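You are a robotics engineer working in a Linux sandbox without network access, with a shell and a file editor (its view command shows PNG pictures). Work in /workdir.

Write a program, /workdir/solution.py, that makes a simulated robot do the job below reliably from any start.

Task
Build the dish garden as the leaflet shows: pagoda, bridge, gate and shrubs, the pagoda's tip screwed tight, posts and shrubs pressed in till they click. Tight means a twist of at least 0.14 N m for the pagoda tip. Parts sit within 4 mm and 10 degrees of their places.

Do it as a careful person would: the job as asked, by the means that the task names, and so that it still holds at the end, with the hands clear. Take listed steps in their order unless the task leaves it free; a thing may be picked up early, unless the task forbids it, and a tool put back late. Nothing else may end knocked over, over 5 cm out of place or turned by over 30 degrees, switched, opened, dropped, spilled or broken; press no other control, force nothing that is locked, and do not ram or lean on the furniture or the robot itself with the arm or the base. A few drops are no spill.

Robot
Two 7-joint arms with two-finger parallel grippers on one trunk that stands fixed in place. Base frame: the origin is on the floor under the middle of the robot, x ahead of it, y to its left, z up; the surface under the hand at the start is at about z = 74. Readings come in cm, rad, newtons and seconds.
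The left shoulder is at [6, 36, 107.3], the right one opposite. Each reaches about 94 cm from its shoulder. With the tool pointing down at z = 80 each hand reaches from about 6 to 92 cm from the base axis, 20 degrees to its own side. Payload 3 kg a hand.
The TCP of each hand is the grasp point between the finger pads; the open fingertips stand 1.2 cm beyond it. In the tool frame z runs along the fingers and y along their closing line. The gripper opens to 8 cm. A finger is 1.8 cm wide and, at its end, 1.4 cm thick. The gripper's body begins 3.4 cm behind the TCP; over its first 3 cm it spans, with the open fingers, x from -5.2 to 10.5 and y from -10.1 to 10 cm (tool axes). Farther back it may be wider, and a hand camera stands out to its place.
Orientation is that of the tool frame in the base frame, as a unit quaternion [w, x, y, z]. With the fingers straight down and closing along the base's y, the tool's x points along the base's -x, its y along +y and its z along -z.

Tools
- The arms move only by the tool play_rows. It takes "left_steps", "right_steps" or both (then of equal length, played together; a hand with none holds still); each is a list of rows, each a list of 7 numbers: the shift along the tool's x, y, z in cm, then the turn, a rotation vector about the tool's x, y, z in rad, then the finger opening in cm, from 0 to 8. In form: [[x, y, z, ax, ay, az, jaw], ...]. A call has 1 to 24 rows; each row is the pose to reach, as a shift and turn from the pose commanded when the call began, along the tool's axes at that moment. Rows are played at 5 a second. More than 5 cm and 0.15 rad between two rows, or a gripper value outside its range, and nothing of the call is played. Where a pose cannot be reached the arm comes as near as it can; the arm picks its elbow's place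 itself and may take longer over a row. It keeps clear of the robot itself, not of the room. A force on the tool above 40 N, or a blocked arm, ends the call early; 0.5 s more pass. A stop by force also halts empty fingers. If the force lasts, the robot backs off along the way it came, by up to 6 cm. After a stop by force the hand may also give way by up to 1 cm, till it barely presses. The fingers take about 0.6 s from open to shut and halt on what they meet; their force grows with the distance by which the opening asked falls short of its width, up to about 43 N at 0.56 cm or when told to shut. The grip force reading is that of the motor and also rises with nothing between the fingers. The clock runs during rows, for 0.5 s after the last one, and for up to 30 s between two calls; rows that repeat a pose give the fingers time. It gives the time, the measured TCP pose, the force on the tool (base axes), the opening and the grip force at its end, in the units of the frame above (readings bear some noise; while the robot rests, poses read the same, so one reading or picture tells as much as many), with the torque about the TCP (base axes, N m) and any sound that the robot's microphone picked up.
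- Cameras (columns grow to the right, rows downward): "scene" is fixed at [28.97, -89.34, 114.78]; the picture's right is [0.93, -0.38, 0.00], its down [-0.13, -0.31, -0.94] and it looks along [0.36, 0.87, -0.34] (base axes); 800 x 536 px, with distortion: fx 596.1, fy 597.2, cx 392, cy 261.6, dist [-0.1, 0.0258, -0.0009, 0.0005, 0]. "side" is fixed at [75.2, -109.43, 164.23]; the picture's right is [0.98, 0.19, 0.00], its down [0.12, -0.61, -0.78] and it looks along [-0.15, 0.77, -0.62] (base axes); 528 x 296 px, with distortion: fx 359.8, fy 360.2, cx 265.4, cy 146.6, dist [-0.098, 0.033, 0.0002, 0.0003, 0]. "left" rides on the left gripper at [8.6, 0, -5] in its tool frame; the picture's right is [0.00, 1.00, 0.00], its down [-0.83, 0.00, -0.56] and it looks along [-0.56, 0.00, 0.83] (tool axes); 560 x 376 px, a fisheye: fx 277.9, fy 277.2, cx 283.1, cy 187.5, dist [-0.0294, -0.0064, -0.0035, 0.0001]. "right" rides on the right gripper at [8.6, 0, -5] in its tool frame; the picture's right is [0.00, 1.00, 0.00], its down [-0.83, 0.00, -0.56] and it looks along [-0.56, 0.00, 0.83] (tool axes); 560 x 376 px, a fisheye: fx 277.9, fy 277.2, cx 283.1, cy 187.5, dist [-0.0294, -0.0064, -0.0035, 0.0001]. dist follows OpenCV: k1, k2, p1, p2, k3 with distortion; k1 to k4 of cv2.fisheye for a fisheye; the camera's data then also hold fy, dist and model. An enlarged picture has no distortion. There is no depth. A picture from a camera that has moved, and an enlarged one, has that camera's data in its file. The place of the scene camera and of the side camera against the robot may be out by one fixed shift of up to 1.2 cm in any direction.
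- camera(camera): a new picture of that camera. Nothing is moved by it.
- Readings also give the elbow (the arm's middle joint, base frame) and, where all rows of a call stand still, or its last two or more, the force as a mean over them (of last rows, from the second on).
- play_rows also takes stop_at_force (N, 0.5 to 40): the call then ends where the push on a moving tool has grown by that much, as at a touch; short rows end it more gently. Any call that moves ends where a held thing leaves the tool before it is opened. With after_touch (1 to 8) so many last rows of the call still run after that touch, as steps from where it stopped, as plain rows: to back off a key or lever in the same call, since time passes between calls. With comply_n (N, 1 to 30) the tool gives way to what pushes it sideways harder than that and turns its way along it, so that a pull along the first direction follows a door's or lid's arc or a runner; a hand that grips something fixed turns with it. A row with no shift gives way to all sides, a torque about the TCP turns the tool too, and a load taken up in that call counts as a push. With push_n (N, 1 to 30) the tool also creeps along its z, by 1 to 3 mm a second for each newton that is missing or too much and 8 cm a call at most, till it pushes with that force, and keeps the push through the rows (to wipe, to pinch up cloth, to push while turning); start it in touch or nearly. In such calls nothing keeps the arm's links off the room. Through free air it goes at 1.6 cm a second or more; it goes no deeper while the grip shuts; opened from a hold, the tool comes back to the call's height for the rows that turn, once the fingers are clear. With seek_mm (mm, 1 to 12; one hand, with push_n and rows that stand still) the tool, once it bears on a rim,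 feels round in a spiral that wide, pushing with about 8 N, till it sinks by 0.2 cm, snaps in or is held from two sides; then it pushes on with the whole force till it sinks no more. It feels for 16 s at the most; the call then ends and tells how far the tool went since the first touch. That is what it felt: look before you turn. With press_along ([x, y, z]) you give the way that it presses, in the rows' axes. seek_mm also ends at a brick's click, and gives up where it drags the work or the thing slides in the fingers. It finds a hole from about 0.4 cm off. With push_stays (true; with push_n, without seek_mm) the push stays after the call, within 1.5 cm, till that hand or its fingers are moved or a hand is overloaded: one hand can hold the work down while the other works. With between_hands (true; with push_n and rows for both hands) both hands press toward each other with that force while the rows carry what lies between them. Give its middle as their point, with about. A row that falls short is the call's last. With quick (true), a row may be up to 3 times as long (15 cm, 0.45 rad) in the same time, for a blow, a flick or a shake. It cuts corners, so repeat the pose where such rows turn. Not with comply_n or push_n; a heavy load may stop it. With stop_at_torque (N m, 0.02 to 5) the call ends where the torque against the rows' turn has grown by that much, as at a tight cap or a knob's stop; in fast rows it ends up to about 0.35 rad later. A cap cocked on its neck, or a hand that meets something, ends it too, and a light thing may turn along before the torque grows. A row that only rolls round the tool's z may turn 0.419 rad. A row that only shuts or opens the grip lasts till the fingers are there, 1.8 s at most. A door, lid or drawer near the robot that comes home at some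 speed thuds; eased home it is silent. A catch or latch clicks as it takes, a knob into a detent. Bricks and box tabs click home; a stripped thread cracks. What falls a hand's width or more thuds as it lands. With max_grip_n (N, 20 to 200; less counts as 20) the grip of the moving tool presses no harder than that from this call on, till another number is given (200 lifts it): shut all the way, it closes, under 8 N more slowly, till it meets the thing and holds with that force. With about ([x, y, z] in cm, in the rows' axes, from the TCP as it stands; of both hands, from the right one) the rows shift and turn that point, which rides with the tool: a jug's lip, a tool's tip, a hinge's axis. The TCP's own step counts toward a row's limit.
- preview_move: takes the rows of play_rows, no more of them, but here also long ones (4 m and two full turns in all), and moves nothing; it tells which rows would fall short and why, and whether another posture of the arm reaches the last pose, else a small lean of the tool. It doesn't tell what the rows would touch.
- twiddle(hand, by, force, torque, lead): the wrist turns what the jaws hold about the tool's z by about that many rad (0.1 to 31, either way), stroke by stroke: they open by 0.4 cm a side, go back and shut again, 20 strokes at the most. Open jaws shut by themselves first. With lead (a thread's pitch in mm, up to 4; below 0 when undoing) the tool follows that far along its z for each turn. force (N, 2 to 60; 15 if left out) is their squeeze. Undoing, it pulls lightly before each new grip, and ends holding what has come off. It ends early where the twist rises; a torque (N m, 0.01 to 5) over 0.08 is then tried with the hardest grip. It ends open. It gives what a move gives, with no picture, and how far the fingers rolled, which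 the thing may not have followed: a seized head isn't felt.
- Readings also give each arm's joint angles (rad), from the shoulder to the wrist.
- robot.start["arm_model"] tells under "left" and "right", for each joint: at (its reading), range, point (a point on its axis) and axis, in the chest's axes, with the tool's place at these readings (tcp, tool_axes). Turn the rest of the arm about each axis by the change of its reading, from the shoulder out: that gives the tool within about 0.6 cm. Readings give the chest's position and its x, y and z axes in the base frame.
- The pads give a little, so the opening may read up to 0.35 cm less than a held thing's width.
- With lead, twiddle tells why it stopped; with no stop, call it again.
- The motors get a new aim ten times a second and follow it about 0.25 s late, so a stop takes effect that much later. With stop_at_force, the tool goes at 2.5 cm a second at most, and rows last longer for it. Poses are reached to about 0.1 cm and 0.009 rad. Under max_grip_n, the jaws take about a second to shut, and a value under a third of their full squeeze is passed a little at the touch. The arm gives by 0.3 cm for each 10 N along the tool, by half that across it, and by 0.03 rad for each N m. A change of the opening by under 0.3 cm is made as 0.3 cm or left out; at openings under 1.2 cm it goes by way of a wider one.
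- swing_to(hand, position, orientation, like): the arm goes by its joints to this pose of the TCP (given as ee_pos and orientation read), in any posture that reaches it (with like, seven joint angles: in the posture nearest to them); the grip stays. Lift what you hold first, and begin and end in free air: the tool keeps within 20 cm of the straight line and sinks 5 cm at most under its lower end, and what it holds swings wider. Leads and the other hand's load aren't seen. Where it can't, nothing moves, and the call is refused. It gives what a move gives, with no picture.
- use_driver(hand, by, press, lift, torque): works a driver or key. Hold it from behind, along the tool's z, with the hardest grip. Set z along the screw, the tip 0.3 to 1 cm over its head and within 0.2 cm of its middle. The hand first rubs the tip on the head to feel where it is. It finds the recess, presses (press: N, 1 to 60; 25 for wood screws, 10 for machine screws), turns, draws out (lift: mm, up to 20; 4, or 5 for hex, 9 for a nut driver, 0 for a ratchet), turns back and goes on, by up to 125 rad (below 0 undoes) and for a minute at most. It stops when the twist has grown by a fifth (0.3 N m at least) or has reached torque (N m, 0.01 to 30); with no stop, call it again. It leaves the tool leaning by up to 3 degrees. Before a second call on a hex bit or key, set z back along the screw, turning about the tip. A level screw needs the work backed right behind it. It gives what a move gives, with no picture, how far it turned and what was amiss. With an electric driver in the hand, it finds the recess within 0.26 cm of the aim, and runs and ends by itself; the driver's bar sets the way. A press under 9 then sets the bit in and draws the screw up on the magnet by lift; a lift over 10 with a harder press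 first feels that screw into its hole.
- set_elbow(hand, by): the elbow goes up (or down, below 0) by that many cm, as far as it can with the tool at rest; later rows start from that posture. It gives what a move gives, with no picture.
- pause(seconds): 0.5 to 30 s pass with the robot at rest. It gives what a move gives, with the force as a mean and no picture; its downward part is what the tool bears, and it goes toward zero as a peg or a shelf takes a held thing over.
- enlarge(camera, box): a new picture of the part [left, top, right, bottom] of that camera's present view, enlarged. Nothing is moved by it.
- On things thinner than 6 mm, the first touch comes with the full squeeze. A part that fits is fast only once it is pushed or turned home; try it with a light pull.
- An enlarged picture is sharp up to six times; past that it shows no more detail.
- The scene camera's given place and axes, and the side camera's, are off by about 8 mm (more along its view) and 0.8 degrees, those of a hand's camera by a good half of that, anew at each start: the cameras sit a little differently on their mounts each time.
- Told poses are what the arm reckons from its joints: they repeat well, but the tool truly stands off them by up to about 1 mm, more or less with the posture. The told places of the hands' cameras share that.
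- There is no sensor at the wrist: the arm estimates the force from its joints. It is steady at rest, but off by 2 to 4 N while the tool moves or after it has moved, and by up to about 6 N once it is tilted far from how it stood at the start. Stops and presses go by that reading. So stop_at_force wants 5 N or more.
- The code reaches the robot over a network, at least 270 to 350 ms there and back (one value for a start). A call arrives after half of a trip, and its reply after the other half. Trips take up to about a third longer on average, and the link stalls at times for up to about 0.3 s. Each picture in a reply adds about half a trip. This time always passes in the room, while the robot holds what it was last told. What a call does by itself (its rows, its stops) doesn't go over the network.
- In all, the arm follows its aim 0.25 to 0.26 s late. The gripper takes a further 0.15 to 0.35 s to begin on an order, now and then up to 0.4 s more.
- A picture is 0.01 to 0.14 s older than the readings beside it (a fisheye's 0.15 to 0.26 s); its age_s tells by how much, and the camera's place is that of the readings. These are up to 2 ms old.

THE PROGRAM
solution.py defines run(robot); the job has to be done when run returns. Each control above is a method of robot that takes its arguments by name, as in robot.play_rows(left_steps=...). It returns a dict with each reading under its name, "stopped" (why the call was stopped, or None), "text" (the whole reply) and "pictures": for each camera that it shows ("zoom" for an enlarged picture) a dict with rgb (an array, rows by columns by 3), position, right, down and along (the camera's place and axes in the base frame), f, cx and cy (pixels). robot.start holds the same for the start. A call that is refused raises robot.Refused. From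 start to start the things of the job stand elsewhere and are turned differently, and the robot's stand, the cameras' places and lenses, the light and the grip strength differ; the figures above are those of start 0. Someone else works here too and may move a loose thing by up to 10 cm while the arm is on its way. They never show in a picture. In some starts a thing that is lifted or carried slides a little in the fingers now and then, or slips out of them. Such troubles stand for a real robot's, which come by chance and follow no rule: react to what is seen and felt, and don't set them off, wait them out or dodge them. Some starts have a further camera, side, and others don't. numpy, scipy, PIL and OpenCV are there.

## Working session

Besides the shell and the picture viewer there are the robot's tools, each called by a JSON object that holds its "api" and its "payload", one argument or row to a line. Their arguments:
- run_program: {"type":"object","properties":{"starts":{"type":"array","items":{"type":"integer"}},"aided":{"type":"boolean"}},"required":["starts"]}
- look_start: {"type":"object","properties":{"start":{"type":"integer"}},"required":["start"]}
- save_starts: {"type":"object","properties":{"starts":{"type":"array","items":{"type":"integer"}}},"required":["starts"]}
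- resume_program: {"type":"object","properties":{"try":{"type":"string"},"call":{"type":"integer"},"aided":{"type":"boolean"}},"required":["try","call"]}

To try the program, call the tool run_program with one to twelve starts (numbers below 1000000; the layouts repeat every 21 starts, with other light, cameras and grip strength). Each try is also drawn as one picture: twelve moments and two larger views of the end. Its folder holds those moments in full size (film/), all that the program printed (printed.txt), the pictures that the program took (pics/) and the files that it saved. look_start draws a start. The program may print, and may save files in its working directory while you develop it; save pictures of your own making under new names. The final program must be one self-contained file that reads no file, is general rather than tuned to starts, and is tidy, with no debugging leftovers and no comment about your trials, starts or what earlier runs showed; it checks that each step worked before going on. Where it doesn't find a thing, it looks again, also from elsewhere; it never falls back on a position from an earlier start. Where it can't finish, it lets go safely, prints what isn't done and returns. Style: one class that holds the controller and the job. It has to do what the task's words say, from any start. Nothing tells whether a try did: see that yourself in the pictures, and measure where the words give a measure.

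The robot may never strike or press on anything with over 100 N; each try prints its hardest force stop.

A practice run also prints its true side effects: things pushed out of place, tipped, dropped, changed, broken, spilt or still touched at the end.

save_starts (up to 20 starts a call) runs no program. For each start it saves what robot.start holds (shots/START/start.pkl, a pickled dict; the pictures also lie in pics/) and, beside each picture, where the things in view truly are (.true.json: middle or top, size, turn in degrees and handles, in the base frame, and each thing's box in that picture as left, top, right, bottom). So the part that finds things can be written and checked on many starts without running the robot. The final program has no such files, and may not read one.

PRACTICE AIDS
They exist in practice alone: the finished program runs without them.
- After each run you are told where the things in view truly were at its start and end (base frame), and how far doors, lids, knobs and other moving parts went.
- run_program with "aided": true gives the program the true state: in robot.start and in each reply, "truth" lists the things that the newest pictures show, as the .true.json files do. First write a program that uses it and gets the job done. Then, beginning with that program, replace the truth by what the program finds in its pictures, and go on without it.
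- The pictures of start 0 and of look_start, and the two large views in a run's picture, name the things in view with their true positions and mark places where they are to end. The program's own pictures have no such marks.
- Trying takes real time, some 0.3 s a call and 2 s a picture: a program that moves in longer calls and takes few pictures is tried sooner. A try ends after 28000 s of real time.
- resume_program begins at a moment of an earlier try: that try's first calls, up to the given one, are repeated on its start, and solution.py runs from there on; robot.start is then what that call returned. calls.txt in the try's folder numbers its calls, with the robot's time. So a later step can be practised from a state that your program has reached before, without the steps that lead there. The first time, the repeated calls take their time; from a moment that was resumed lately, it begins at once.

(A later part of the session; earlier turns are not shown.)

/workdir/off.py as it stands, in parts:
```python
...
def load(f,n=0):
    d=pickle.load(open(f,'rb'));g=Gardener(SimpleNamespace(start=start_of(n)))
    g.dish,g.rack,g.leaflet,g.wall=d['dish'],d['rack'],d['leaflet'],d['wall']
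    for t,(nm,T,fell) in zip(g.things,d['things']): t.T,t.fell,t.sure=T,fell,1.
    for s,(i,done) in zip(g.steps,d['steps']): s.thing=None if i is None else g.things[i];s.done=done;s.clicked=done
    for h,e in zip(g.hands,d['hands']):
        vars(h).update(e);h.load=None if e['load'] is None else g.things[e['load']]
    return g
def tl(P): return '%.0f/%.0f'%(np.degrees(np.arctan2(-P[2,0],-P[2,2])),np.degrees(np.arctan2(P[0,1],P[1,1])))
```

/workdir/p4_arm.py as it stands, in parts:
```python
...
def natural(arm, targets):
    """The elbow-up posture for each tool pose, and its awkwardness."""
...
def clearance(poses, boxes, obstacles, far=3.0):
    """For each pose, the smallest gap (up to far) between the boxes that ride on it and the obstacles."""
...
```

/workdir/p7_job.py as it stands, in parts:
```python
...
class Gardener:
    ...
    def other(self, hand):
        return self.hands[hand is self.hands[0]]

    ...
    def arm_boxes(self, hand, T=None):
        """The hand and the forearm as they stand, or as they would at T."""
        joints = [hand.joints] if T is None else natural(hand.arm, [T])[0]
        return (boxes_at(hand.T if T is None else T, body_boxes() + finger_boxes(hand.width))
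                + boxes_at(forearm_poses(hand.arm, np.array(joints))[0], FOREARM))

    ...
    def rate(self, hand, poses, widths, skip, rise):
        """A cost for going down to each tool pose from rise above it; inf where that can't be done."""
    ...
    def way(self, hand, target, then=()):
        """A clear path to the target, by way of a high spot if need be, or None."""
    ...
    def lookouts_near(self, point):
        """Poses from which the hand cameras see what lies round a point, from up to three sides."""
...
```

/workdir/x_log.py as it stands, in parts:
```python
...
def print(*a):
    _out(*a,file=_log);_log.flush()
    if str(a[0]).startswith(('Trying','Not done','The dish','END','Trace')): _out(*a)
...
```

```bash
cd /workdir && cat p6_finder.py; cat x_drop.py
```

```text
# ---------------------------------------------------------------------------------- finding

def rays(view, uv):
    """The directions in which pixels look."""
    flat_uv = (np.asarray(uv, float) - (view.cx, view.cy)) / (view.fx, view.fy)
    seen = np.linalg.norm(flat_uv, axis=-1, keepdims=True) + 1e-9
    slope = seen
    if view.lens == "fisheye":
        for _ in range(6):
            slope = np.minimum(seen / np.polyval([*view.dist[::-1], 1], slope ** 2), 1.3)
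        slope = np.tan(slope)
    return unit(np.concatenate([flat_uv * slope / seen, np.ones_like(seen)], -1)) @ view.T[:3, :3].T


def on_level(view, uv, z):
    """Where the rays of pixels meet the level z."""
    direction, eye = rays(view, uv), view.T[:3, 3]
    return eye + direction * (z - eye[2]) / np.minimum(direction[..., 2:], -0.05)


def colour_masks(image, white):
    logs = np.log((image + 4) / (white + 4))
    red, blue, light = logs[..., 0] - logs[..., 1], logs[..., 2] - logs[..., 1], logs.mean(2)
    neutral = np.maximum(np.abs(red), np.abs(blue)) < 0.1
    shade = light - ndimage.maximum_filter(np.where(neutral, light, -1).clip(-0.35, 0.1), image.shape[0] // 4)
    crimson = (red > 0.8) & (blue > 0.01)
    return {"red": (red > 0.47) & ~crimson, "crimson": crimson,
            "leaf": (red < -0.25) & (blue < -0.72), "pond": (red < -0.45) & (blue > 0.15),
            "lawn": (red < -0.17) & (blue < -0.25), "brass": (np.abs(red - 0.19) < 0.3) & (blue < -0.56),
            "wood": (np.abs(red - 0.3) < 0.17) & (np.abs(blue + 0.41) < 0.16),
            "dark": (np.abs(red - 0.14) < 0.21) & (np.abs(blue + 0.09) < 0.17)
            & (shade < np.where(np.minimum(red, -blue) > 0.07, -0.25, -0.42))}


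def colour_map(view, shrink=1, level=TABLE + 0.5):
    """The view at a coarser pitch: a mask for each colour, and where nothing known hides the level."""
    image = cv2.resize(view.smooth, None, fx=1 / shrink, fy=1 / shrink, interpolation=cv2.INTER_AREA)
    pixels = (np.stack(np.meshgrid(*map(np.arange, image.shape[1::-1])), -1) + 0.5) * shrink - 0.5
    ground = on_level(view, pixels, level)
    covered = hidden(view.T[:3, 3], ground[::2, ::2].reshape(-1, 3), view.screens, -0.15)
    free = ~covered.reshape(ground[::2, ::2].shape[:2]).repeat(2, 0).repeat(2, 1)[:len(image), :image.shape[1]]
    return SimpleNamespace(masks=colour_masks(image, view.white), free=free, shrink=shrink, pixels=pixels, ground=ground)


def blobs(view, colour, smallest, largest, within):
    """The middle pixels of the patches of a colour whose area on the table (cm²) is in the given range."""
    chart = view.chart
    mask = chart.masks[colour] & chart.free & within
    area = np.abs(np.cross(*np.gradient(chart.ground, axis=(0, 1)))[..., 2])
    labels, count = ndimage.label(ndimage.binary_closing(mask) | mask)
    sizes = ndimage.sum(area, labels, np.arange(count) + 1)
    return [np.average(chart.pixels[labels == k + 1], 0, area[labels == k + 1])
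            for k in np.argsort(-sizes) if smallest < sizes[k] < largest]


def match(view, paint, middle, guesses, radius):
    """Slide each guessed pose over the picture by up to radius (cm) till its colours fit best.

    Returns (score, pose) for each, best first. A score of 1 says that every patch is filled with its
    colour and that the colour ends at the patch's border.
    """
    size = max(np.ptp(np.concatenate([points for _, points in paint]), axis=0))
    scale = view.fx / np.linalg.norm(carry(guesses[0], middle) - view.T[:3, 3])
    chart = colour_map(view, max(1.0, scale * max(size / 60, 0.1)), carry(guesses[0], middle)[2])
    scale /= chart.shrink
    band, slide = 2 * int(max(0.35, size / 20) * scale) + 1, int(radius * scale)
    margin = int((size + 2) * scale) + slide
    colours = {colour for colour, _ in paint if colour in chart.masks}
    maps = {c: np.pad(np.where(chart.free, chart.masks[c], 0.3).astype(np.float32), margin, constant_values=0.3)
            for c in colours}
    results = []
    for T in guesses:
        pieces = sorted(((c, carry(T, points)) for c, points in paint),
                        key=lambda piece: -np.linalg.norm(piece[1].mean(0) - view.T[:3, 3]) if len(paint) > 2 else 0)
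        outlines = [(project(view, points) + 0.5) / chart.shrink - 0.5 + margin for _, points in pieces]
        low = np.floor(np.concatenate(outlines).min(0)).astype(int) - band
        high = np.ceil(np.concatenate(outlines).max(0)).astype(int) + band
        if (low < slide).any() or (high + slide > np.array(chart.free.shape[::-1]) + 2 * margin).any():
            continue
        canvas = np.zeros((high - low)[::-1], np.uint8)
        for (colour, _), points in zip(pieces, outlines):
            cv2.fillConvexPoly(canvas, cv2.convexHull(np.round((points - low) * 16).astype(np.int32)),
                               1 + sorted(colours).index(colour) if colour in colours else 99, shift=4)
        scores, total = np.zeros((2 * slide + 1,) * 2, np.float32), 1e-6
        for index, colour in enumerate(sorted(colours)):
            inside = canvas == index + 1
            around = cv2.dilate(inside.astype(np.uint8), np.ones((band, band), np.uint8)).astype(bool) & ~inside
            if inside.any():
                stencil = (inside / inside.sum() - around / around.sum()).astype(np.float32)
                window = maps[colour][low[1] - slide:high[1] + slide, low[0] - slide:high[0] + slide]
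                scores += np.sqrt(inside.sum()) * cv2.matchTemplate(window, stencil, cv2.TM_CCORR)
                total += np.sqrt(inside.sum())
        _, score, _, best = cv2.minMaxLoc(scores)
        point = carry(T, middle)
        found = on_level(view, project(view, point)[0] + (np.array(best) - slide) * chart.shrink, point[2])
        results.append((score / total, moved(T, found - point)))
    return sorted(results, key=lambda result: -result[0])


def likeness(view, kind, T):
    """How well the colours in the view agree with a part at T, from 0 to 1."""
    return max([0.0] + [score for score, _ in match(view, kind.paint, kind.shape.middle, [T], 0)])


def filled(view, kind, T):
    """The share of a part's visible body at T that has the part's colour."""
    points, masks = carry(T, kind.core), colour_masks(view.smooth, view.white)
    mask = masks["red"] | masks["crimson"] if kind.colour in ("red", "crimson") else masks[kind.colour]
    points = points[in_sight(view, points)]
    return sample(mask.astype(np.float32), project(view, points)).mean() if len(points) > 10 else 0.0


def poses_at(view, uv, kind, rest, floor):
    """The poses in which a part could lie on the floor in the given way, its middle seen at the pixel uv."""
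    R = resting(kind, rest)
    span = 360 // kind.turns if abs(rest[2, 2]) > 0.95 else 360
    x, y, _ = on_level(view, uv, floor + centre(kind, R)[2])
    return [flat(x, y, floor, yaw) @ R for yaw in np.arange(0, span, 15 if kind.radius < 3.5 else 9)]


def refine(view, kind, T, trust=0.0):
    """Measure a resting part that lies near T: (merit, pose). With trust, its colours count for less."""
    middle = centre(kind, T)
    turned = [pose(middle) @ turn(Z, a) @ pose(-middle) @ T for a in range(-18, 19, 6)]
    best = (0.0, T)
    for radius in (0, 0.5, 1.3) if trust else (0, 1.3):
        for guess in search(view, kind.shape, turned, radius, 2) if radius else [T]:
            found, share = fit([view], kind.shape, guess, (0.5, 0.5, 0.02, 0.3, 0.3, 8), 0.3)
            edges = np.clip(0.2 + 2.4 * evidence([view], kind.shape, found), 0, 1)
            colours = min(1.0, trust + 1.25 * likeness(view, kind, found))
            best = max(best, (share * edges * colours, found), key=lambda b: b[0])
        if best[0] > 0.85:
            break
    return best


def identify(view, uv, kind, floors, fallen, trust=0.0):
    """The best reading of the view as a part of this kind near the pixel uv: (merit, pose).

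    floors(point, doubt) gives the levels on which something within doubt of a point may lie.
    A shrub's crown alone makes a doubtful find.
    """
    best = (0.0, None)
    rests = kind.rests if fallen else kind.rests[:1 + kind.round]
    for floor, rest in itertools.product(floors(on_level(view, uv, TABLE + 2), 2.5), rests):
        ranked = match(view, kind.paint, kind.shape.middle, poses_at(view, uv, kind, rest, floor), 1 + kind.radius / 3)
        tried = []
        if ranked and kind.leafy and floor in floors(centre(kind, ranked[0][1]), 0.0):
            best = max(best, (0.48 * filled(view, kind, ranked[0][1]), ranked[0][1]), key=lambda b: b[0])
        for score, T in ranked:
            if score < max(0.35, ranked[0][0] - 0.12, best[0] - 0.25) or len(tried) == 2:
                break
            if all(twist(nearest_alike(kind, T, other), other) > 25 for other in tried):
                tried.append(T)
                merit, T = refine(view, kind, T, trust)
                if floor in floors(centre(kind, T), 0.0):
                    best = max(best, (merit - 0.04 * (rest is not rests[0]), T), key=lambda b: b[0])
    return best


def screens_in(view, boxes):
    """The solids of those boxes that may show in the view."""
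    field = np.degrees(np.arctan(np.hypot(*view.rgb.shape[:2]) / 2 / view.fx)) if view.lens == "pinhole" else 90
    solids = []
    for B, half, margin in boxes:
        toward, size = B[:3, 3] - view.T[:3, 3], np.linalg.norm(half + margin)
        if angle(toward, view.T[:3, 2]) < field + np.degrees(np.arcsin(min(1, size / np.linalg.norm(toward)))):
            solids.append(box_solid(B, half, margin))
    return solids


def table_colour(view):
    points = np.array([(x, y, TABLE) for x in range(40, 58, 2) for y in range(-44, 45, 3)])
    return np.median(sample(view.smooth, project(view, points[in_sight(view, points)])), 0)


def on_table(points, wall):
    return (np.abs(points[..., 0] - 65) < 41) & (points[..., 1] > -64) & (points[..., 1] < wall)


def find_board(views, kind, colour, level, wall):
    """The pose of the dish or the rack in wide views, or None."""
    best = (0.35, None)
    for view in views:
        for uv in blobs(view, colour, 150, 1200, on_table(view.chart.ground, wall)):
            x, y, _ = on_level(view, uv, TABLE + level)
            guesses = [flat(x, y, TABLE, yaw) for yaw in range(0, 360, 6)]
            for score, T in match(view, kind.paint, Z * level, guesses, 5)[:1]:
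                T, share = fit([view], kind.shape, T, (1, 1, 0.05, 0.1, 0.1, 4), 0.8)
                best = max(best, (score * share, T), key=lambda b: b[0])
    return best[1]


def sight_dish(view, T):
    """The dish's pose as one view shows it, and the share of its edges that were found.

    The lawn's border is fitted first, since the double edge of the rim can mislead.
    """
    masks = colour_masks(view.smooth, view.white)
    green = cv2.GaussianBlur(200 * (masks["lawn"] | masks["pond"]).astype(np.float32), (0, 0), 1.5)
    green = altered(view, smooth=green[..., None])
    T = (match(view, DISH.paint, Z * LAWN, [T], 4) + [(0, T)])[0][1]
    guesses = [fit([green], LAWN_BORDER, T, (1, 1, 1, 0.6, 0.6, 1.5), 0.8)[0], T]
    return max((fit([view], DISH.shape, guess, (0.5,) * 6, reach) for guess in guesses for reach in (0.2, 0.5)),
               key=lambda found: found[1])


def find_leaflet(views, dish):
    """The pose of the leaflet, which stands behind the dish, or None."""
    guesses = [flat(dish[0, 3] + x, dish[1, 3] + y, TABLE, yaw)
               for x in (12, 17, 22, 27) for y in range(-12, 13, 6) for yaw in range(-99, -80, 3)]
    fits = [fit(views, LEAFLET.shape, T, (2, 2, 0.05, 0.1, 0.1, 4), 1.2)
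            for view in views for T in search(view, LEAFLET.shape, guesses, 3, 2)]
    return max(fits + [(None, 0.6)], key=lambda found: found[1])[0]


def find_wall(views):
    """Where the bare table ends on the left."""
    ys = np.arange(45, 76, 0.5)
    grid = np.array([[(x, y, TABLE) for x in range(40, 96, 2)] for y in ys])
    wood = seen = 0
    for view in views:
        visible = in_sight(view, grid.reshape(-1, 3), 12).reshape(grid.shape[:2])
        colour = np.log((sample(view.smooth, project(view, grid.reshape(-1, 3))) + 4) / (view.white + 4))
        wood = wood + (visible & (colour[:, 0] - colour[:, 2] > 0.3).reshape(visible.shape)).sum(1)
        seen = seen + visible.sum(1)
    return ys[np.argmax(np.append(wood[:-1] > 0.6 * seen[:-1], True))]


class Dropper(Logged):
    """Drops each listed part once, somewhere on its way to the seat."""
    todo=None
    def seat(self,hand,step,P):
        if self.todo is None:
            self.rng=np.random.default_rng(int(abs(self.robot.start['left_ee_pos'][0])*1000)+SEED)
            self.todo=[s for s in self.steps if self.rng.random()<CHANCE.get(s.name,.3)]
        if any(s is step for s in self.todo):
            self.todo=[s for s in self.todo if s is not step]
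            above=moved(P,Z*(step.entry+1.5));path=self.way(hand,above,line(above,P))
            if path:
                self.play(hand,path[:int(len(path)*self.rng.uniform(0,.97)**1.5)])
                print('  DROP #%d'%self.n,step.name,centre(hand.load.kind,hand.load.T));hand.jaw=min(8,hand.width+1.5)
                self.set_jaw(hand,hand.jaw);self.set_jaw(hand,0.0);self.play(hand,[hand.T]*8)
        super().seat(hand,step,P)
SEED=0;CHANCE={'railing':.6,'post':.4,'lintel':.7,'deck':.6}
```

```bash
cd /workdir && cat lg.sh; grep -n -i "Trying again\|DROP" runs/040_start90/printed.txt | head -20; ls runs/040_start90 | head -30; grep -n "Trying again\|DROP" runs/040_start98/printed.txt | head -20;  grep -n "Trying again\|DROP" runs/040_start86/printed.txt | head -20
```

```text
#!/bin/bash
# lg.sh RUN from to [filter-out]
grep -v "ident #" runs/$1/log.txt | sed 's/np.float64//g; s/  */ /g; s/\[ /[/g; s/ \]/]/g; s/\([[ -]\)0\.\([0-9]\)/\1.\2/g' | sed -n "/$2/,/$3/p" | grep -vE "${4:-^XXX}" | cut -c1-150 | head -${5:-60}
1:Trying again: the large storey slipped out of the fingers.
2:Trying again: the small storey slipped out of the fingers.
3:Trying again: the small roof was not caught.
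4:Trying again: the deck slipped out of the fingers.
5:Trying again: the railing slipped out of the fingers.
6:Trying again: the red shrub slipped out of the fingers.
calls.txt
film
film.png
k0027_cal.pk
k0029_conf.pk
k0030_conf.pk
k0031_conf.pk
k0032_conf.pk
k0035_id.pk
k0036_id.pk
k0037_id.pk
k0038_id.pk
k0039_id.pk
k0040_id.pk
k0041_id.pk
k0042_id.pk
k0043_id.pk
k0044_id.pk
k0045_id.pk
k0046_id.pk
k0049_id.pk
k0050_id.pk
k0051_id.pk
k0052_id.pk
k0053_id.pk
k0054_id.pk
k0055_id.pk
k0056_id.pk
k0059_id.pk
k0062_conf.pk
1:Trying again: the place for the large roof does not show where it was.
2:Trying again: the tip slipped out of the fingers.
3:Trying again: the red shrub slipped out of the fingers.
4:Trying again: the right hand did not get to its place.
5:Trying again: the right hand did not get to its place.
6:Trying again: the right hand did not get to its place.
7:Trying again: the right hand did not get to its place.
8:Trying again: the green shrub slipped out of the fingers.
9:Trying again: the post slipped out of the fingers.
10:Trying again: the post needs another grip.
11:Trying again: the post slipped out of the fingers.
1:Trying again: the medium roof slipped out of the fingers.
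2:Trying again: the small storey slipped out of the fingers.
3:Trying again: the deck slipped out of the fingers.
4:Trying again: the green shrub is no longer where it was.
5:Trying again: the green shrub is no longer where it was.
6:Trying again: the green shrub is no longer where it was.
7:Trying again: the green shrub needs another grip.
8:Trying again: the post slipped out of the fingers.
9:Trying again: the post slipped out of the fingers.
10:Trying again: the left hand did not get to its place.
11:Trying again: the left hand did not get to its place.
```

```bash
cd /workdir && ./lg.sh 040_start90 "adv.*small roof" "adv.*tip" "XXX" 50; echo ------; ./lg.sh 040_start98 "adv.*plinth" "adv.*large storey" "XXX" 60
```

```text
------
```

```bash
cd /workdir && cat x_log.py | cut -c1-260; head -c 1500 runs/040_start90/log.txt
```

```text
import sys,pickle,time,traceback,copy,os
np.set_printoptions(suppress=True,precision=2,linewidth=220)
_fit,_identify,_refine,_calibrate=fit,identify,refine,calibrate
G=None
_txt=open('text.txt','w');_out=print;_log=open('log.txt','w')
def print(*a):
    _out(*a,file=_log);_log.flush()
    if str(a[0]).startswith(('Trying','Not done','The dish','END','Trace')): _out(*a)
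def rv(T): return np.degrees(rotvec_of(T))
def slim(v):
    d={k:x for k,x in vars(v).items() if k not in('rgb','smooth','chart')};d['png']=cv2.imencode('.png',v.rgb)[1];return d
def keep(tag,views,**meta):
    pickle.dump(dict(views=[slim(v) for v in views],**meta),open('k%04d_%s.pk'%(G.n,tag.replace(' ','_')),'wb'))
def kname(kind): return next((n for n,k in KINDS.items() if k is kind),'?')
def identify(view,uv,kind,floors,fallen,trust=0.):
    m,T=_identify(view,uv,kind,floors,fallen,trust)
    if trust: print('    reident',kname(kind),'%.2f'%m,*(() if T is None else (centre(kind,T),'tilt %.0f'%angle(T[:3,2],Z))));return m,T
    if m>.45: print('    ident #%d'%G.n,kname(kind),'%.2f'%m,centre(kind,T),'tilt %.0f'%angle(T[:3,2],Z))
    if getattr(G,'idn',0)!=G.n or m>G.idm: G.idn,G.idm=G.n,m;keep('id',[view],T=T,kind=kname(kind),uv=uv,merit=m)
    return m,T
def refine(view,kind,T,trust=0.):
    if sys._getframe(1).f_code.co_name=='identify': return _refine(view,kind,T,trust)
    m,P=_refine(view,kind,T,trust);print('    confirm #%d'%G.n,kname(kind),'%.2f'%m,'d',centre(kind,P)-centre(kind,T),'%.1f'%twist(P,T));keep('conf',[view],T=P,T0=T,kind=kname(kind));return m,P
def calibrate(views,S,shape,T):
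    D,E=_calibrate(views,S,shape,T);s=np.mean(np.concatenate([find_edges(v,shape,D,.04).found for v in views]));print('calib',len(views),'share %.2f'%s,D[:3,3],'%.2f'%yaw_of(D),[np.r_[e[:3,3],rv(e)] for e in E]);keep('cal',views,T=D,kind='dish');return D,E
class Logged(Gardener):
    def __init__(self,robot):
        global G;G=self;self.n=0;self.truth={};self.all=[];self.t0=time.time();super().__init__(robot)
    def call(self,control,**a):
        self.n+=1;r=super().call(control,**a)
        _txt.write('#%d %s %s\n%s\n'%(self.n,control,{k:v for k,v in a.items() if 'steps' not in k},r['text']));_txt.flush()
        for t in r.get('truth',[]):
            c=np.array(t['centre']);L=self.truth.setdefault(t['name'],[])
            if any(h.load and h.load.name.split()[-1]==t['name'].split()[-1] and np.linalg.norm(centre(h.load.kind,h.load.T)-c)<3 for h in self.hands): continue
            if not any(np.linalg.norm(c-o)<.19 for o in L):
                if self.n>25: print('    TRUTH #%d'%self.n,t['name'],c,t['yaw'],t['tilt'])
                L.append(c)
        if control not in('camera','enlarge'):
            h=a.get('hand') or ('left' if 'left_steps' in a else 'right')
            if (r['stopped'] and 'changed by as much' not in r['stopped']) or r.get('heard') or control!='play_rows':
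                print('      #%d'%self.n,h[0],np.array(r[h+'_ee_pos']),'F',np.array(r[h+'_force']),'w',r[h+'_gripper_width'],'|',(r['stopped'] or '').split('): ')[-1].replace('the force on the tool changed by as much as was','stop')[:48].split(' asked')[0],'|'
        return r
    def view_of(self,camera,picture,skip):
        v=super().view_of(camera,picture,skip);v.n=self.n;return v
    def play(self,hand,poses,jaw=None,**o):
        ok=super().play(hand,poses,jaw,**o)
        if not ok and not self.reply['stopped'] and 'seek_mm' not in o: print('      LAG #%d'%self.n,hand.name,hand.T[:3,3],'%.2f %.1f'%(gap(hand.T,poses[-1]),twist(hand.T,poses[-1])),hand.joints)
        return ok
    def unwind(self,hand): print('    UNWIND',hand.name,hand.T[:3,3],hand.joints);super().unwind(hand)
    def turn_ahead(self,hand,t): print('    TURN AHEAD',hand.name,hand.T[:3,3],hand.joints);super().turn_ahead(hand,t)
    def survey(self):
        super().survey();f=lambda T:None if T is None else np.r_[T[:2,3],yaw_of(T)]
        print('survey t',self.reply['t'],'dish',f(self.dish),'rack',f(self.rack),'leaflet',f(self.leaflet),'wall',self.wall)
    def find_parts(self):
        super().find_parts();print('  find_parts #%d'%self.n,[(t.name,t.T is not None and round(t.sure,2)) for t in self.doubtful()]);self.dump('parts')
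    def dump(self,tag):
        pickle.dump(dict(dish=self.dish,rack=self.rack,leaflet=self.leaflet,wall=self.wall,things=[(t.name,t.T,t.fell) for t in self.things],steps=[(next((i for i,t in enumerate(self.things) if t is s.thing),None),s.done) for s in self.steps],
            hands=[dict(T=h.T,joints=h.joints,eye=h.eye,white=h.white,jaw=h.jaw,width=h.width,arm=h.arm,mount=h.mount,firm=h.firm,load=next((i for i,t in enumerate(self.things) if t is h.load),None),grasp=getattr(h,'grasp',None),caught=getattr(h,'caught',None)
    fails=0;laststep=None
    def advance(self,step):
        self.dump('adv')
        if step is not self.laststep: self.laststep=step;self.fails=0;self.advs=0
        self.advs+=1
        if self.fails>=6 or self.advs>22: raise RuntimeError('debug abort at '+step.name)
        try: super().advance(step)
        except Setback: self.fails+=1;raise
    def plan(self,thing,step):
        t0=time.time();p=super().plan(thing,step);held=any(h.load for h in self.hands)
        tl=lambda P:'%.0f/%.0f'%(np.degrees(np.arctan2(-P[2,0],-P[2,2])),np.degrees(np.arctan2(P[0,1],P[1,1])))
        print('  ' if held else '== #%d t%.0f '%(self.n,self.reply['t'])+step.name,'plan %.2f'%p.cost,*((p.hand.name,'w%.1f'%p.grip.width,tl(thing.T@p.grip.approach),p.then,tl(p.T),p.T[:3,3] if p.then!='seat' else '','' if p.grip.firm else 'ROUGH') if np.isfin
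    def close_views(self,hand,step,thing,T):
        global best_fit
        out=[];bf=best_fit
        def spy(views,shape,B,*a):
            D=bf(views,shape,B,*a);out.append('%s %.2f %s'%(views[0].name[0],evidence(views,shape,D),(D@inv(B[0])@T-T)[:3,3]));return D
        best_fit=spy
        try: V=super().close_views(hand,step,thing,T)
        finally:
            best_fit=bf;print('    reg',' | '.join(out),'ang %.0f'%angle(*[T[:3,3]-(h.T@h.mount)[:3,3] for h in self.hands]))
        self.V=V;self.B=self.base(step)[2];return V
    def measure_held(self,hand,views):
        T0=hand.load.T;g0=hand.grasp;s=super().measure_held(hand,views);k=hand.load.kind;R=hand.T[:3,:3]
        print('    held #%d'%self.n,s,*['%s %.2f'%(v.name[0],evidence([v],k.shape,hand.load.T)) for v in views],'w',hand.width,'d(tool)',(hand.load.T-T0)[:3,3]@R,rv(hand.grasp@inv(g0)));keep('held',views,T=hand.load.T,T0=T0,kind=hand.load.name,tool=hand.T,B=se
    def lower(self,hand,P,entry):
        n=self.n;h=super().lower(hand,P,entry);print('    lower left %.2f'%h,(hand.T-P)[:2,3],'calls',self.n-n,'F',np.array(self.reply[hand.name+'_force']));return h
    def seek(self,hand,P,*a):
        h=super().seek(hand,P,*a);print('    seek left %.2f'%h,(hand.T-P)[:2,3]);return h
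    def press(self,hand):
        T=hand.T;n=self.n;ok=super().press(hand);print('    press',ok,'calls',self.n-n,(hand.T-T)[:3,3]);return ok
    def inspect(self,hand,step,thing):
        global best_fit
        bf=best_fit;got=[]
        def spy(*a): got.append(bf(*a));return got[-1]
        best_fit=spy
        try: R=super().inspect(hand,step,thing)
        finally: best_fit=bf
        T,goal,k=got[-1],self.goal(step),thing.kind
        print('    check #%d'%self.n,R is not None,'ev %.2f'%evidence(self.V,k.shape,T),'fill',*['%.2f'%filled(v,k,T) for v in self.V],centre(k,T)-centre(k,goal),'%.1f'%twist(T,nearest_alike(k,goal,T)));keep('check',self.V,T=T,T0=goal,kind=thing.name,B=self.B)
    def withdraw(self,hand):
        n=self.n;super().withdraw(hand);print('    withdraw',hand.name,self.n-n)
    def lose(self,thing,why,fell=False):
        print('    LOSE #%d'%self.n,thing.name,centre(thing.kind,thing.T));super().lose(thing,why,fell)
def run(robot):
    g=globals().get('Dropper',Logged)(robot)
    try: g.build()
    except RuntimeError as e: print('Trace',e)
    except Exception: print(traceback.format_exc()[-700:].join(['Trace ','']))
    print('END t',g.reply['t'],'calls',g.n,'real %.0f'%(time.time()-g.t0))
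    withdraw left 1
calib 8 share 0.99 [70.99 -1.18 73.99] -88.47 [array([0.24, 0.49, 0.56, 0.08, 0.21, 0.3 ]), array([-0.73,  0.16, -0.28, -0.14, -0.08, -0.31])]
survey t 59.9 dish [ 70.99  -1.18 -88.47] rack [ 75.15  27.46 -89.93] leaflet [ 85.39  -5.76 -89.82] wall 59.5
    confirm #29 railing 0.98 d [-0.05  0.13 -0.  ] 0.1
    confirm #30 railing 0.98 d [-0.08  0.11 -0.  ] 0.1
    confirm #31 post 0.99 d [-0.02  0.1  -0.  ] 0.1
    confirm #32 post 1.00 d [-0.03  0.12  0.  ] 0.1
    ident #35 red shrub 0.86 [54.9  24.   75.89] tilt 90
    ident #36 green shrub 0.88 [48.73 24.54 75.89] tilt 90
    ident #37 deck 1.00 [ 49.   -22.25  75.2 ] tilt 0
    ident #39 lintel 1.00 [78.42 47.76 74.7 ] tilt 0
    ident #49 plinth 0.99 [ 70.25 -44.91  75.7 ] tilt 0
    ident #50 large storey 1.00 [ 75.55 -30.9   74.9 ] tilt 0
    ident #51 small storey 1.00 [ 72.1  -37.68  74.8 ] tilt 0
    ident #53 large roof 0.95 [ 44.85 -39.56  75.05] tilt 0
    ident #54 medium roof 0.90 [ 63.78 -31.18  74.95] tilt 0
    ident #55 small roof 0.94 [ 78.53 -37.11  74.85] tilt 0
    ident #56 tip 0.96 [ 59.67 -23.03  75.08] tilt 90
    ident #59 green shrub 0.75 [90.46 21.38 75.89] tilt 90
  find_parts #59 []
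== #59 t102 plinth plan 2.56 right w3.6 -42/-22 seat -42/88   5.0s
    confirm #62 plinth 0.95 d [-0.15  0.02  0.  ] 0.2
    TRUTH #66 pagoda plinth [ 70.  -44.9  79.6] 112.0 0
    held #67 True r 0.71 w 3.55 d(tool) [ 0.1  -0.03 -0.09] [-0.02  0.34  0.01]
   plan 2.37 right w3.5 -42/-22 seat -
```

```bash
cd /workdir && ./lg.sh 040_start90 "== .*small roof" "== .* tip" "XXX" 40; echo ------; ./lg.sh 040_start98 "== .*plinth" "== .*large storey" "XXX" 50
```

```text
== #203 t445 small roof plan .33 right w3.6 15/-155 seat 15/-2 .1s
 confirm #205 small roof .93 d [-.24 -.02 0.] .5
 TRUTH #207 small roof [77.2 -27.4 74.8] 157.0 0
 LOSE #210 small roof [78.29 -37.13 74.85]
Trying again: the small roof was not caught.
 find_parts #213 []
== #213 t472 small roof plan .33 right w3.6 15/-157 seat 15/-2 .1s
 confirm #216 small roof .95 d [-.01 0. 0.] .0
 TRUTH #220 small roof [77.2 -27.3 78.9] 157.0 0
 held #221 True r .48 w 3.52 d(tool) [.02 -.01 -0.] [-.05 .2 .01]
 plan .01 right w3.5 15/-158 seat 15/-2 .0s
 TRUTH #222 small roof [75.7 -14.7 96.1] 44.0 10
 TRUTH #223 small roof [75.3 -9.6 93.] 2.0 1
 reg r .38 [-0. -.01 .01] | l .38 [-.05 .08 -.03] ang 90
 held #225 True r .34 l .55 w 3.52 d(tool) [0. .06 .21] [-.03 1.18 -.05]
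 lower left -.05 [.01 .05] calls 3 F [.7 -.8 1.]
 TRUTH #233 small roof [75.2 -9.6 88.8] 2.0 0
 reg r .46 [-.03 -.01 -.02] | l .41 [-.05 .08 -.03] ang 79
 check #236 True ev .48 fill .89 .55 [.05 0. -.04] .6
== #236 t526 tip plan 1.29 right w2.1 0/-37 seat -90/88 .3s
------
== #64 t106 plinth plan 2.53 right w3.6 -42/86 seat -42/-88 2.5s
 confirm #67 plinth .96 d [-.13 -.1 0.] .0
 TRUTH #71 pagoda plinth [76.5 -37.4 79.7] 4.0 0
 held #72 True r .68 w 3.56 d(tool) [.01 .03 -.02] [-.01 -.07 -.04]
 plan 2.16 right w3.6 -42/86 seat -42/-88 .0s
 TRUTH #73 pagoda plinth [77.6 -27.2 97.4] 94.0 40
 TRUTH #74 pagoda plinth [76.2 -17.7 94.] 178.0 0
 reg r .47 [-.06 -.03 .02] | l .26 [-.06 -.01 -.01] ang 76
 held #76 True r .66 l .43 w 3.56 d(tool) [-.02 -.09 -.1] [-.04 -.04 -.08]
 TRUTH #78 pagoda plinth [76.1 -17.8 89.7] 179.0 1
 TRUTH #79 pagoda plinth [76.2 -17.7 80.2] 178.0 0
 lower left .21 [.01 .03] calls 4 F [-1.9 -1.6 1.8]
 TRUTH #82 garden dish [72.5 -8.2 82.4] -92.0 0
 TRUTH #82 pagoda plinth [76.2 -16.8 78.9] 178.0 0
 reg r .39 [-.04 .11 -.02] | l .05 [-.01 .07 -.06] ang 58
 check #85 True ev .41 fill .61 [-.07 -.03 .01] .8
== #85 t165 large roof plan 1.40 right w5.8 -42/110 seat -42/-88 .1s
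 confirm #88 large roof .87 d [-.21 -.13 0.] .1
 TRUTH #92 large roof [84.3 -39.4 79.] -20.0 0
 held #93 True r .47 w 5.72 d(tool) [.02 -.01 -.06] [-.01 .06 .01]
 plan .87 right w5.7 -42/110 seat -42/-88 .0s
 TRUTH #94 large roof [80.9 -29.3 96.7] 74.0 49
 TRUTH #95 large roof [76.2 -17.7 93.4] 178.0 0
 reg r .10 [-.04 .24 -.02] | l .08 [-.03 .06 -.08] ang 78
Trying again: the place for the large roof does not show where it was.
 TRUTH #100 large roof [56.3 -18.1 107.5] 90.0 32
 TRUTH #104 large roof [68.4 -38.1 105.6] 90.0 42
 TRUTH #112 large roof [71.3 -8.3 99.2] 90.0 22
 withdraw left 1
 TRUTH #115 large roof [67.7 -2.8 101.9] 40.0 34
 TRUTH #117 large roof [71.9 -13.9 100.3] 175.0 32
 TRUTH #119 large roof [52.3 -20. 102.8] 120.0 57
calib 7 share .98 [72.57 -8.26 74.] -91.84 [array([-.05, .24, -.35, -.63, -.19, .4]), array([.11, -0. , .31, .41, .11, .04])]
survey t 255.7 dish [72.57 -8.26 -91.84] rack [75.23 22.43 -89.99] leaflet [85.38 -10.98 -89.31] wall 54.5
 plan .87 right w5.7 15/-30 seat -42/-88 .0s
 TRUTH #122 large roof [76.3 -16.9 93.6] 178.0 0
 reg r .41 [-.04 -.06 -.01] | l .27 [-.07 .01 -.05] ang 78
 held #124 True r .43 l -.00 w 5.72 d(tool) [-.02 -.02 -.03] [-.04 .2 .02]
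 TRUTH #129 large roof [76.2 -17. 89.1] 178.0 0
 TRUTH #130 large roof [76.3 -16.9 81.8] 178.0 0
 lower left .01 [.02 .04] calls 4 F [-1.3 -.4 2.8]
 TRUTH #133 large roof [76.3 -16.9 81.6] 178.0 0
 reg r .67 [-.05 -.06 -.01] | l .30 [-.06 .03 -.03] ang 61
 check #136 True ev .37 fill .48 .96 [.03 .03 -.03] .3
== #136 t300 large storey plan 1.26 right w3.1 -42/39 seat -42/-88 .1s
```

```bash
cd /workdir && cat tx.sh; ./tx.sh 040_start98 77 83 right; grep -n "force" runs/040_start90/text.txt | grep -i "stopped" | grep -v "changed by as much" | cut -c1-300 | head; grep -B1 -A3 "above 40\|48" runs/040_start90/log.txt | grep "#" | grep -v TRUTH | grep "F \[" | head
```

```text
#!/bin/bash
# tx.sh RUN from to hand : one line per call
awk -v a=$2 -v b=$3 -v h=$4 '/^#/{n=substr($1,2)+0;p=(n>=a&&n<=b); if(p) printf "\n%s",$0; next} p&&($1==h"_ee_pos:"||$1==h"_force:"||$1==h"_gripper_width:"){ $1="";printf "%s",$0} p&&/stopped|heard/{printf " | %s",substr($0,1,70)}' runs/$1/text.txt | sed 's/play_rows//; s/stop_at_force/saf/' | cut -c1-190; echo

#77  {} [76.19, -17.68, 94.89] [-0.8, -2.1, 1.4] 3.56
#78  {'saf': 5} [76.19, -17.74, 91.57] [-1.3, -2.4, 1.4] 3.56
#79  {'saf': 5} [76.23, -17.66, 82.01] [-0.5, -0.9, 1.1] 3.56
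#80  {'saf': 5} [76.25, -17.63, 80.94] [-1.5, -2.4, 1.4] 3.56 | stopped in row 11 (right hand): the force on the tool changed by as mu
#81  {'saf': 5.5} [76.2, -17.66, 80.96] [-1.9, -1.6, 1.8] 3.56 | stopped in row 4 (right hand): the force on the tool changed by as muc
#82  {} [76.17, -17.48, 81.2] [0.0, 3.3, 6.9] 5.54
#83  {} [76.17, -17.79, 92.98] [-0.6, -0.9, 0.0] 5.54

7671:stopped in row 3 (left hand): the force on the tool passed its limit at 48 N (the readings are from after the stop); the commanded pose is now the measured one
7720:stopped in row 4 (left hand): the force on the tool passed its limit at 41 N (the readings are from after the stop); the commanded pose is now the measured one
      #491 l [65.21  8.23 85.45] F [-1.   0.5  3.4] w 1.34 | the force on the tool passed its limit at 48 N ( | 
      #493 l [65.05  8.27 85.48] F [1.2 1.4 4. ] w 1.34 | the force on the tool passed its limit at 41 N ( | 
```

```bash
cd /workdir && ./lg.sh 040_start90 "#47[0-9] t" "== .*lintel" "TRUTH" 50;  ./tx.sh 040_start90 484 496 left
```

```text
== #479 t1250 post plan .00 left w1.5 0/90 seat -0/-167 .7s
 confirm #481 post .99 d [.35 .18 0.] 12.9
 held #486 True l .31 w 1.31 d(tool) [.47 .02 .26] [-.42 7.77 -.02]
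 plan .00 left w1.3 -0/90 seat 8/-164 .0s
 reg l .42 [.05 .02 -.04] | r .55 [-.03 -.09 -.07] ang 38
 held #489 True l .39 r -.04 w 1.31 d(tool) [-.12 -.04 .35] [-.19 2.4 0.]
 LAG #490 left [65.11 8.23 85.58] 1.20 .8 [-.13 .81 .7 1.62 -.54 1.09 -2.67]
 #491 l [65.21 8.23 85.45] F [-1. .5 3.4] w 1.34 | the force on the tool passed its limit at 48 N ( | 
 LAG #492 left [65.13 8.25 85.46] 1.09 1.0 [-.13 .81 .7 1.62 -.54 1.09 -2.66]
 #493 l [65.05 8.27 85.48] F [1.2 1.4 4.] w 1.34 | the force on the tool passed its limit at 41 N ( | 
 lower left 2.74 [.33 -.13] calls 8 F [-.9 .8 3.5]
 seek left 2.75 [.18 .05]
 reg l .41 [.04 .01 -.03] | r .51 [-.04 -.09 -.06] ang 39
 held #505 True l .32 r .29 w 1.31 d(tool) [-.79 .03 .63] [.24 -14.36 .14]
 reg l .49 [.03 .02 -.02] | r .57 [-.01 -.07 -.08] ang 35
 held #511 True l .43 r .50 w 1.34 d(tool) [-.79 -.08 .28] [.53 -7.06 .1]
 reg l .58 [.02 .04 .02] | r .58 [-.03 -.07 -.07] ang 34
 held #517 True l .56 r .54 w 1.34 d(tool) [-.61 -.02 -.09] [.18 -5.8 .03]
 lower left .11 [.03 .03] calls 2 F [-.7 1.5 1.]
 #524 l [64.09 8.61 83.89] F [0. .2 -2.7] w 1.34 | | snap
 press True calls 1 [.01 -.02 -.1]
 reg l .71 [.02 .04 .01] | r .57 [-.02 -.06 -.08] ang 34
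 check #528 True ev .59 fill .98 .95 [-.02 .02 -.02] .0
 reg r .63 [-.04 -.08 -.04] | l .57 [-0. .03 -.02] ang 53
 check #530 True ev .46 fill .99 .96 [-.02 -.12 .13] .7
 reg l .50 [-.01 .23 .04] | r .39 [-.05 .13 .15] ang 56
 check #532 True ev .32 fill 1.00 1.00 [-.04 -.09 -.19] 1.1
 reg l .47 [-.02 .23 .04] | r .39 [-.03 .14 .14] ang 54
 check #534 True ev .21 fill 1.00 1.00 [-.02 -.09 -.12] 1.3
== #534 t1369 lintel plan .34 left w2.0 -15/20 seat -15/-2 .1s

#484  {'max_grip_n': 200} [67.85, 25.78, 80.88] [0.3, 0.1, 1.0] 1.5
#485  {} [67.79, 25.76, 84.82] [0.1, 1.0, -0.3] 1.31
#486 enlarge {'camera': 'left', 'box': [124, 78, 420, 375]}
#487  {} [64.62, 8.45, 85.67] [0.2, 0.2, 10.8] 1.31
#488 enlarge {'camera': 'left', 'box': [86, 3, 458, 375]}
#489 enlarge {'camera': 'right', 'box': [267, 143, 370, 246]}
#490  {} [65.11, 8.23, 85.58] [5.3, -0.5, 29.9] 1.31
#491  {} [65.21, 8.23, 85.45] [-1.0, 0.5, 3.4] 1.34 | stopped in row 3 (left hand): the force on the tool passed its limit a
#492  {} [65.13, 8.25, 85.46] [4.7, -0.5, 21.8] 1.34
#493  {} [65.05, 8.27, 85.48] [1.2, 1.4, 4.0] 1.34 | stopped in row 4 (left hand): the force on the tool passed its limit a
#494  {'saf': 5} [65.15, 8.23, 85.47] [1.0, 0.6, 3.6] 1.34 | stopped in row 1 (left hand): the force on the tool changed by as much
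#495  {'saf': 5.5} [65.12, 8.25, 85.48] [0.1, -0.1, 3.0] 1.34 | stopped in row 1 (left hand): the force on the tool changed by as much
#496  {'saf': 6.5} [65.18, 8.25, 85.47] [-0.4, 1.4, 4.3] 1.31 | stopped in row 1 (left hand): the force on the tool changed by as much
```

```bash
cd /workdir && ./lg.sh 040_start98 "DROP.*red shrub" "== .*post" "TRUTH\| reg \|held" 70
```

```text
 DROP #358 red shrub [66.71 -3.75 88.03]
 TRUTH #359 red shrub [44.1 -1.9 75.8] -145.0 75
 TRUTH #360 red shrub [44.6 -2.7 75.9] -146.0 90
 LOSE #360 red shrub [66.7 -3.71 88.01]
Trying again: the red shrub slipped out of the fingers.
 withdraw left 0
 #361 r [81.51 -23.81 104.7] F [.1 -.1 -1.3] w .0 | | 
 withdraw left 0
 TURN AHEAD right [81.51 -23.81 104.7] [.29 .84 -.31 .9 .37 1.46 -1.72]
 #363 r [51.96 -20.16 105.86] F [1.2 -1.6 -1.] w .0 | | 
 UNWIND right [51.96 -20.16 105.86] [.84 .04 -.5 2.01 -.02 1.44 -.1]
 #365 r [49.98 -27.99 107.95] F [-.7 .4 -.5] w .0 | | 
Trying again: the right hand did not get to its place.
 withdraw left 0
 withdraw left 0
 TURN AHEAD right [49.98 -27.99 107.95] [.18 -.31 .01 2.38 -0. 1.07 .18]
 UNWIND right [52. -20. 106.06] [.27 .04 .08 2. -.03 1.45 -.08]
 #368 r [49.93 -28.09 108.] F [0. .5 .3] w .0 | | 
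Trying again: the right hand did not get to its place.
 withdraw left 0
 withdraw left 0
 TURN AHEAD right [49.93 -28.09 108.] [.17 -.31 .01 2.38 0. 1.07 .18]
 UNWIND right [52.07 -19.91 106.01] [.23 .03 .07 2.01 .1 1.43 .27]
 #371 r [50.04 -27.95 107.98] F [-1.5 -1. -1.4] w .0 | | 
Trying again: the right hand did not get to its place.
 withdraw left 0
 withdraw left 0
 TURN AHEAD right [50.04 -27.95 107.98] [.17 -.3 .01 2.38 .01 1.07 .18]
 UNWIND right [52.01 -19.99 106.04] [.23 .03 .07 2.02 .1 1.43 .27]
 #374 r [49.99 -28. 107.99] F [.4 .2 .2] w .0 | | 
Trying again: the right hand did not get to its place.
 find_parts #380 []
== #380 t988 red shrub plan 3.73 left w4.5 -53/55 seat 37/92 5.8s
 confirm #384 red shrub .99 d [.22 .06 -0.] .1
 TRUTH #388 red shrub [44.7 -2.6 79.9] -146.0 90
 held #389 True l .79 w 4.0 d(tool) [-.03 .05 .01] [-.04 -.15 .03]
 plan 1.85 left w4.0 -53/55 seat 37/92 .0s
 TRUTH #390 red shrub [60.1 14. 95.9] -122.0 33
 TRUTH #391 red shrub [78.5 -6.4 81.9] 178.0 0
 reg l .36 [-.08 .11 -.04] | r .61 [.02 -.07 -.03] ang 117
 held #393 True l .60 r .35 w 4.0 d(tool) [.02 -.01 -.03] [.21 .12 -.15]
 lower left .15 [.02 0.] calls 2 F [3.4 -.7 1.4]
 #399 l [78.43 -6.5 80.33] F [5.6 -3.4 -1.2] w 4.0 | | snap
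 press True calls 3 [.03 -.06 -.18]
 TRUTH #400 red shrub [78.4 -6.5 79.1] 178.0 0
 reg l .49 [-.06 .01 -.02] | r .55 [.03 -.05 -.02] ang 96
 check #403 True ev .63 fill .96 .99 [.01 0. -.02] 2.4
== #403 t1057 green shrub plan 3.74 left w4.5 -15/173 rest -26/90 [38. -1.77 75.89] 3.0s
== #403 t1057 green shrub plan 10.36 left w4.0 31/30 rest 31/121 [49.88 5.78 76.23] ROUGH 7.8s
 confirm #405 green shrub .95 d [-.61 -.23 0.] 1.0
 TRUTH #409 green shrub [85.8 32.7 80.3] 98.0 101
 held #410 True l .41 w 4.0 d(tool) [.05 -.12 -.04] [-.55 -1.52 1.13]
 plan 3.66 left w4.0 -15/172 rest -28/89 [38.05 -1.77 75.87] 1.2s
 TRUTH #411 green shrub [38. -2.5 80.1] -179.0 89
 TRUTH #413 green shrub [38.1 -2.7 76.9] -179.0 88
 TRUTH #415 green shrub [38. -2.8 75.9] -179.0 90
 confirm #417 green shrub .99 d [.04 .21 -0.] 1.7
== #417 t1105 green shrub plan 1.60 right w4.5 -53/-92 seat 37/17 .4s
== #417 t1105 green shrub plan 10.34 left w4.0 30/32 rest 30/124 [52.79 -.32 76.45] ROUGH 7.2s
 confirm #420 green shrub .98 d [.03 .07 -0.] .0
 TRUTH #424 green shrub [38. -2.8 79.9] -178.0 90
 held #425 True r .84 w 4.0 d(tool) [0. -.01 0.] [.25 .09 -.19]
 plan .71 right w4.0 -53/-91 seat 37/17 .0s
 TRUTH #426 green shrub [43.4 -2.3 85.8] 170.0 75
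 DROP #426 green shrub [43.44 -2.32 85.81]
 TRUTH #427 green shrub [44.1 1.4 77.3] 104.0 142
 #427 r [43.57 -1.15 86.16] F [-1.9 -1.3 .7] w 5.51 | | thud
 TRUTH #428 green shrub [44. -1.4 75.9] 158.0 90
 LOSE #428 green shrub [43.41 -2.33 85.85]
Trying again: the green shrub slipped out of the fingers.
```

```bash
cd /workdir && cat zk.py | head -30; cat fake.py; cat off.py; ls runs/040_start90 | grep -E "k04[89]|k050" ; ls runs/040_start98 | grep -E "^s03[5-8]"
```

```text
# zk.py RUN cols size radius n[:viewindex] ... : cropped overlays (part, and base if a state dump is there)
from off import *
run,cols,size,rad=sys.argv[1],int(sys.argv[2]),int(sys.argv[3]),float(sys.argv[4]);ims=[];lab=[]
for a in sys.argv[5:]:
    r=run
    if '@' in a: r,a=a.split('@')
    n,*i=a.split(':');n=int(n);k=lk(kf(r,n))
    st=[f for f in sorted(glob.glob('runs/%s*/s*.pk'%r)) if int(f.split('/s')[-1][:4])<=n]
    for v in ([k.views[int(i[0])]] if i else k.views):
        items=[(k.K.shape,k.T)]
        p=centre(k.K,k.T)-Z*(rad/4);c=project(v,p)[0];s=size/2/(v.fx*rad/np.linalg.norm(p-v.T[:3,3]))
        g=np.clip(120/np.median(v.rgb),1,2.2);im=overlay(v,items,s,g)
        B=getattr(k,'B',None)
        if B is not None:
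            K=KINDS['deck'] if k.kind=='railing' else DISH;v.screens=[place_solid(k.T,q) for q in k.K.shape.solids]
            for q in outline(v,K.shape,B).uv: q=(q+.5)*s-.5;cv2.circle(im,(int(q[0]*16),int(q[1]*16)),14,(255,255,0),-1,cv2.LINE_AA,4)
        im=np.pad(im,((size,size),(size,size),(0,0)));u,w=(c*s+size).astype(int);h=size//2
        ims.append(im[w-h:w+h,u-h:u+h]);lab.append('%d %s'%(n,v.name))
mont(ims,'v/a.png',cols,1,lab)
from off import *
class Fake(Gardener):
    log=True
    def play(self,hand,poses,jaw=None,**k):
        if len(poses):
            hand.T=poses[-1];hand.joints=follow(hand.arm,hand.joints,poses)[0][-1]
            if hand.load: hand.load.T=hand.T@hand.grasp
            if self.log: print('   play',hand.name,len(poses),hand.T[:3,3],hand.joints)
        return True
    def raise_elbow(self,hand):
        if abs(hand.joints[2])>.3: print('   elbow');hand.joints=natural(hand.arm,[hand.T])[0][0]
    def unwind(self,hand): print('   unwind');hand.T=tool_at((50,hand.side*28,108));hand.joints=natural(hand.arm,[hand.T])[0][0]
from dev import *
import time
def start_of(n): return pickle.load(open('/workdir/shots/%d/start.pkl'%n,'rb'))
def load(f,n=0):
    d=pickle.load(open(f,'rb'));g=Gardener(SimpleNamespace(start=start_of(n)))
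    g.dish,g.rack,g.leaflet,g.wall=d['dish'],d['rack'],d['leaflet'],d['wall']
    for t,(nm,T,fell) in zip(g.things,d['things']): t.T,t.fell,t.sure=T,fell,1.
    for s,(i,done) in zip(g.steps,d['steps']): s.thing=None if i is None else g.things[i];s.done=done;s.clicked=done
    for h,e in zip(g.hands,d['hands']):
        vars(h).update(e);h.load=None if e['load'] is None else g.things[e['load']]
    return g
def tl(P): return '%.0f/%.0f'%(np.degrees(np.arctan2(-P[2,0],-P[2,2])),np.degrees(np.arctan2(P[0,1],P[1,1])))
k0481_conf.pk
k0486_held.pk
k0489_held.pk
k0505_held.pk
s0357_adv.pk
s0360_adv.pk
s0365_adv.pk
s0368_adv.pk
s0371_adv.pk
s0374_adv.pk
s0380_parts.pk
s0389_adv.pk
```

```bash
cd /workdir && python3 zk.py 040_start90 4 330 7 481 486 489 505 511 && cat > t41.py <<'E'
from fake import *
g=load('runs/040_start98/s0365_adv.pk');g.__class__=Fake
for h in g.hands: print(h.name,h.T[:3,3],tl(h.T),h.joints)
t=[t for t in g.things if t.T is None][0];t.last=np.array([66.7,-3.71,88])
for hand,T in g.lookouts_near(t.last):
    print(hand.name,T[:3,3],tl(T),g.rate(hand,[T],0.,None,2),natural(hand.arm,[T]), g.way(hand,T) is not None)
    o=g.other(hand);print(clearance([np.eye(4)], g.arm_boxes(hand, T), g.arm_boxes(o), 7))
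E
python3 t41.py
```

```text
left [67.22 -4.12 89.03] 7/70 [ 0.515  0.89  -0.033  1.173  0.407  1.269 -0.867]
right [ 49.98 -27.99 107.95] -0/-0 [ 0.176 -0.309  0.005  2.382 -0.002  1.068  0.18 ]
right [65.088 -4.462 98.241] -20/-25 [0.] (array([[0.482, 0.708, 0.004, 1.208, 0.014, 1.574, 0.047]]), array([0.])) False
[-6.135]
left [65.568  2.077 97.72 ] -10/80 [0.007] (array([[ 0.578,  0.579, -0.034,  1.463, -0.119,  1.218, -0.801]]), array([0.007])) True
[7.]
right [62.485  0.505 97.564] -10/45 [0.022] (array([[0.495, 0.492, 0.046, 1.624, 0.168, 1.076, 1.238]]), array([0.014])) False
[-9.98]
```

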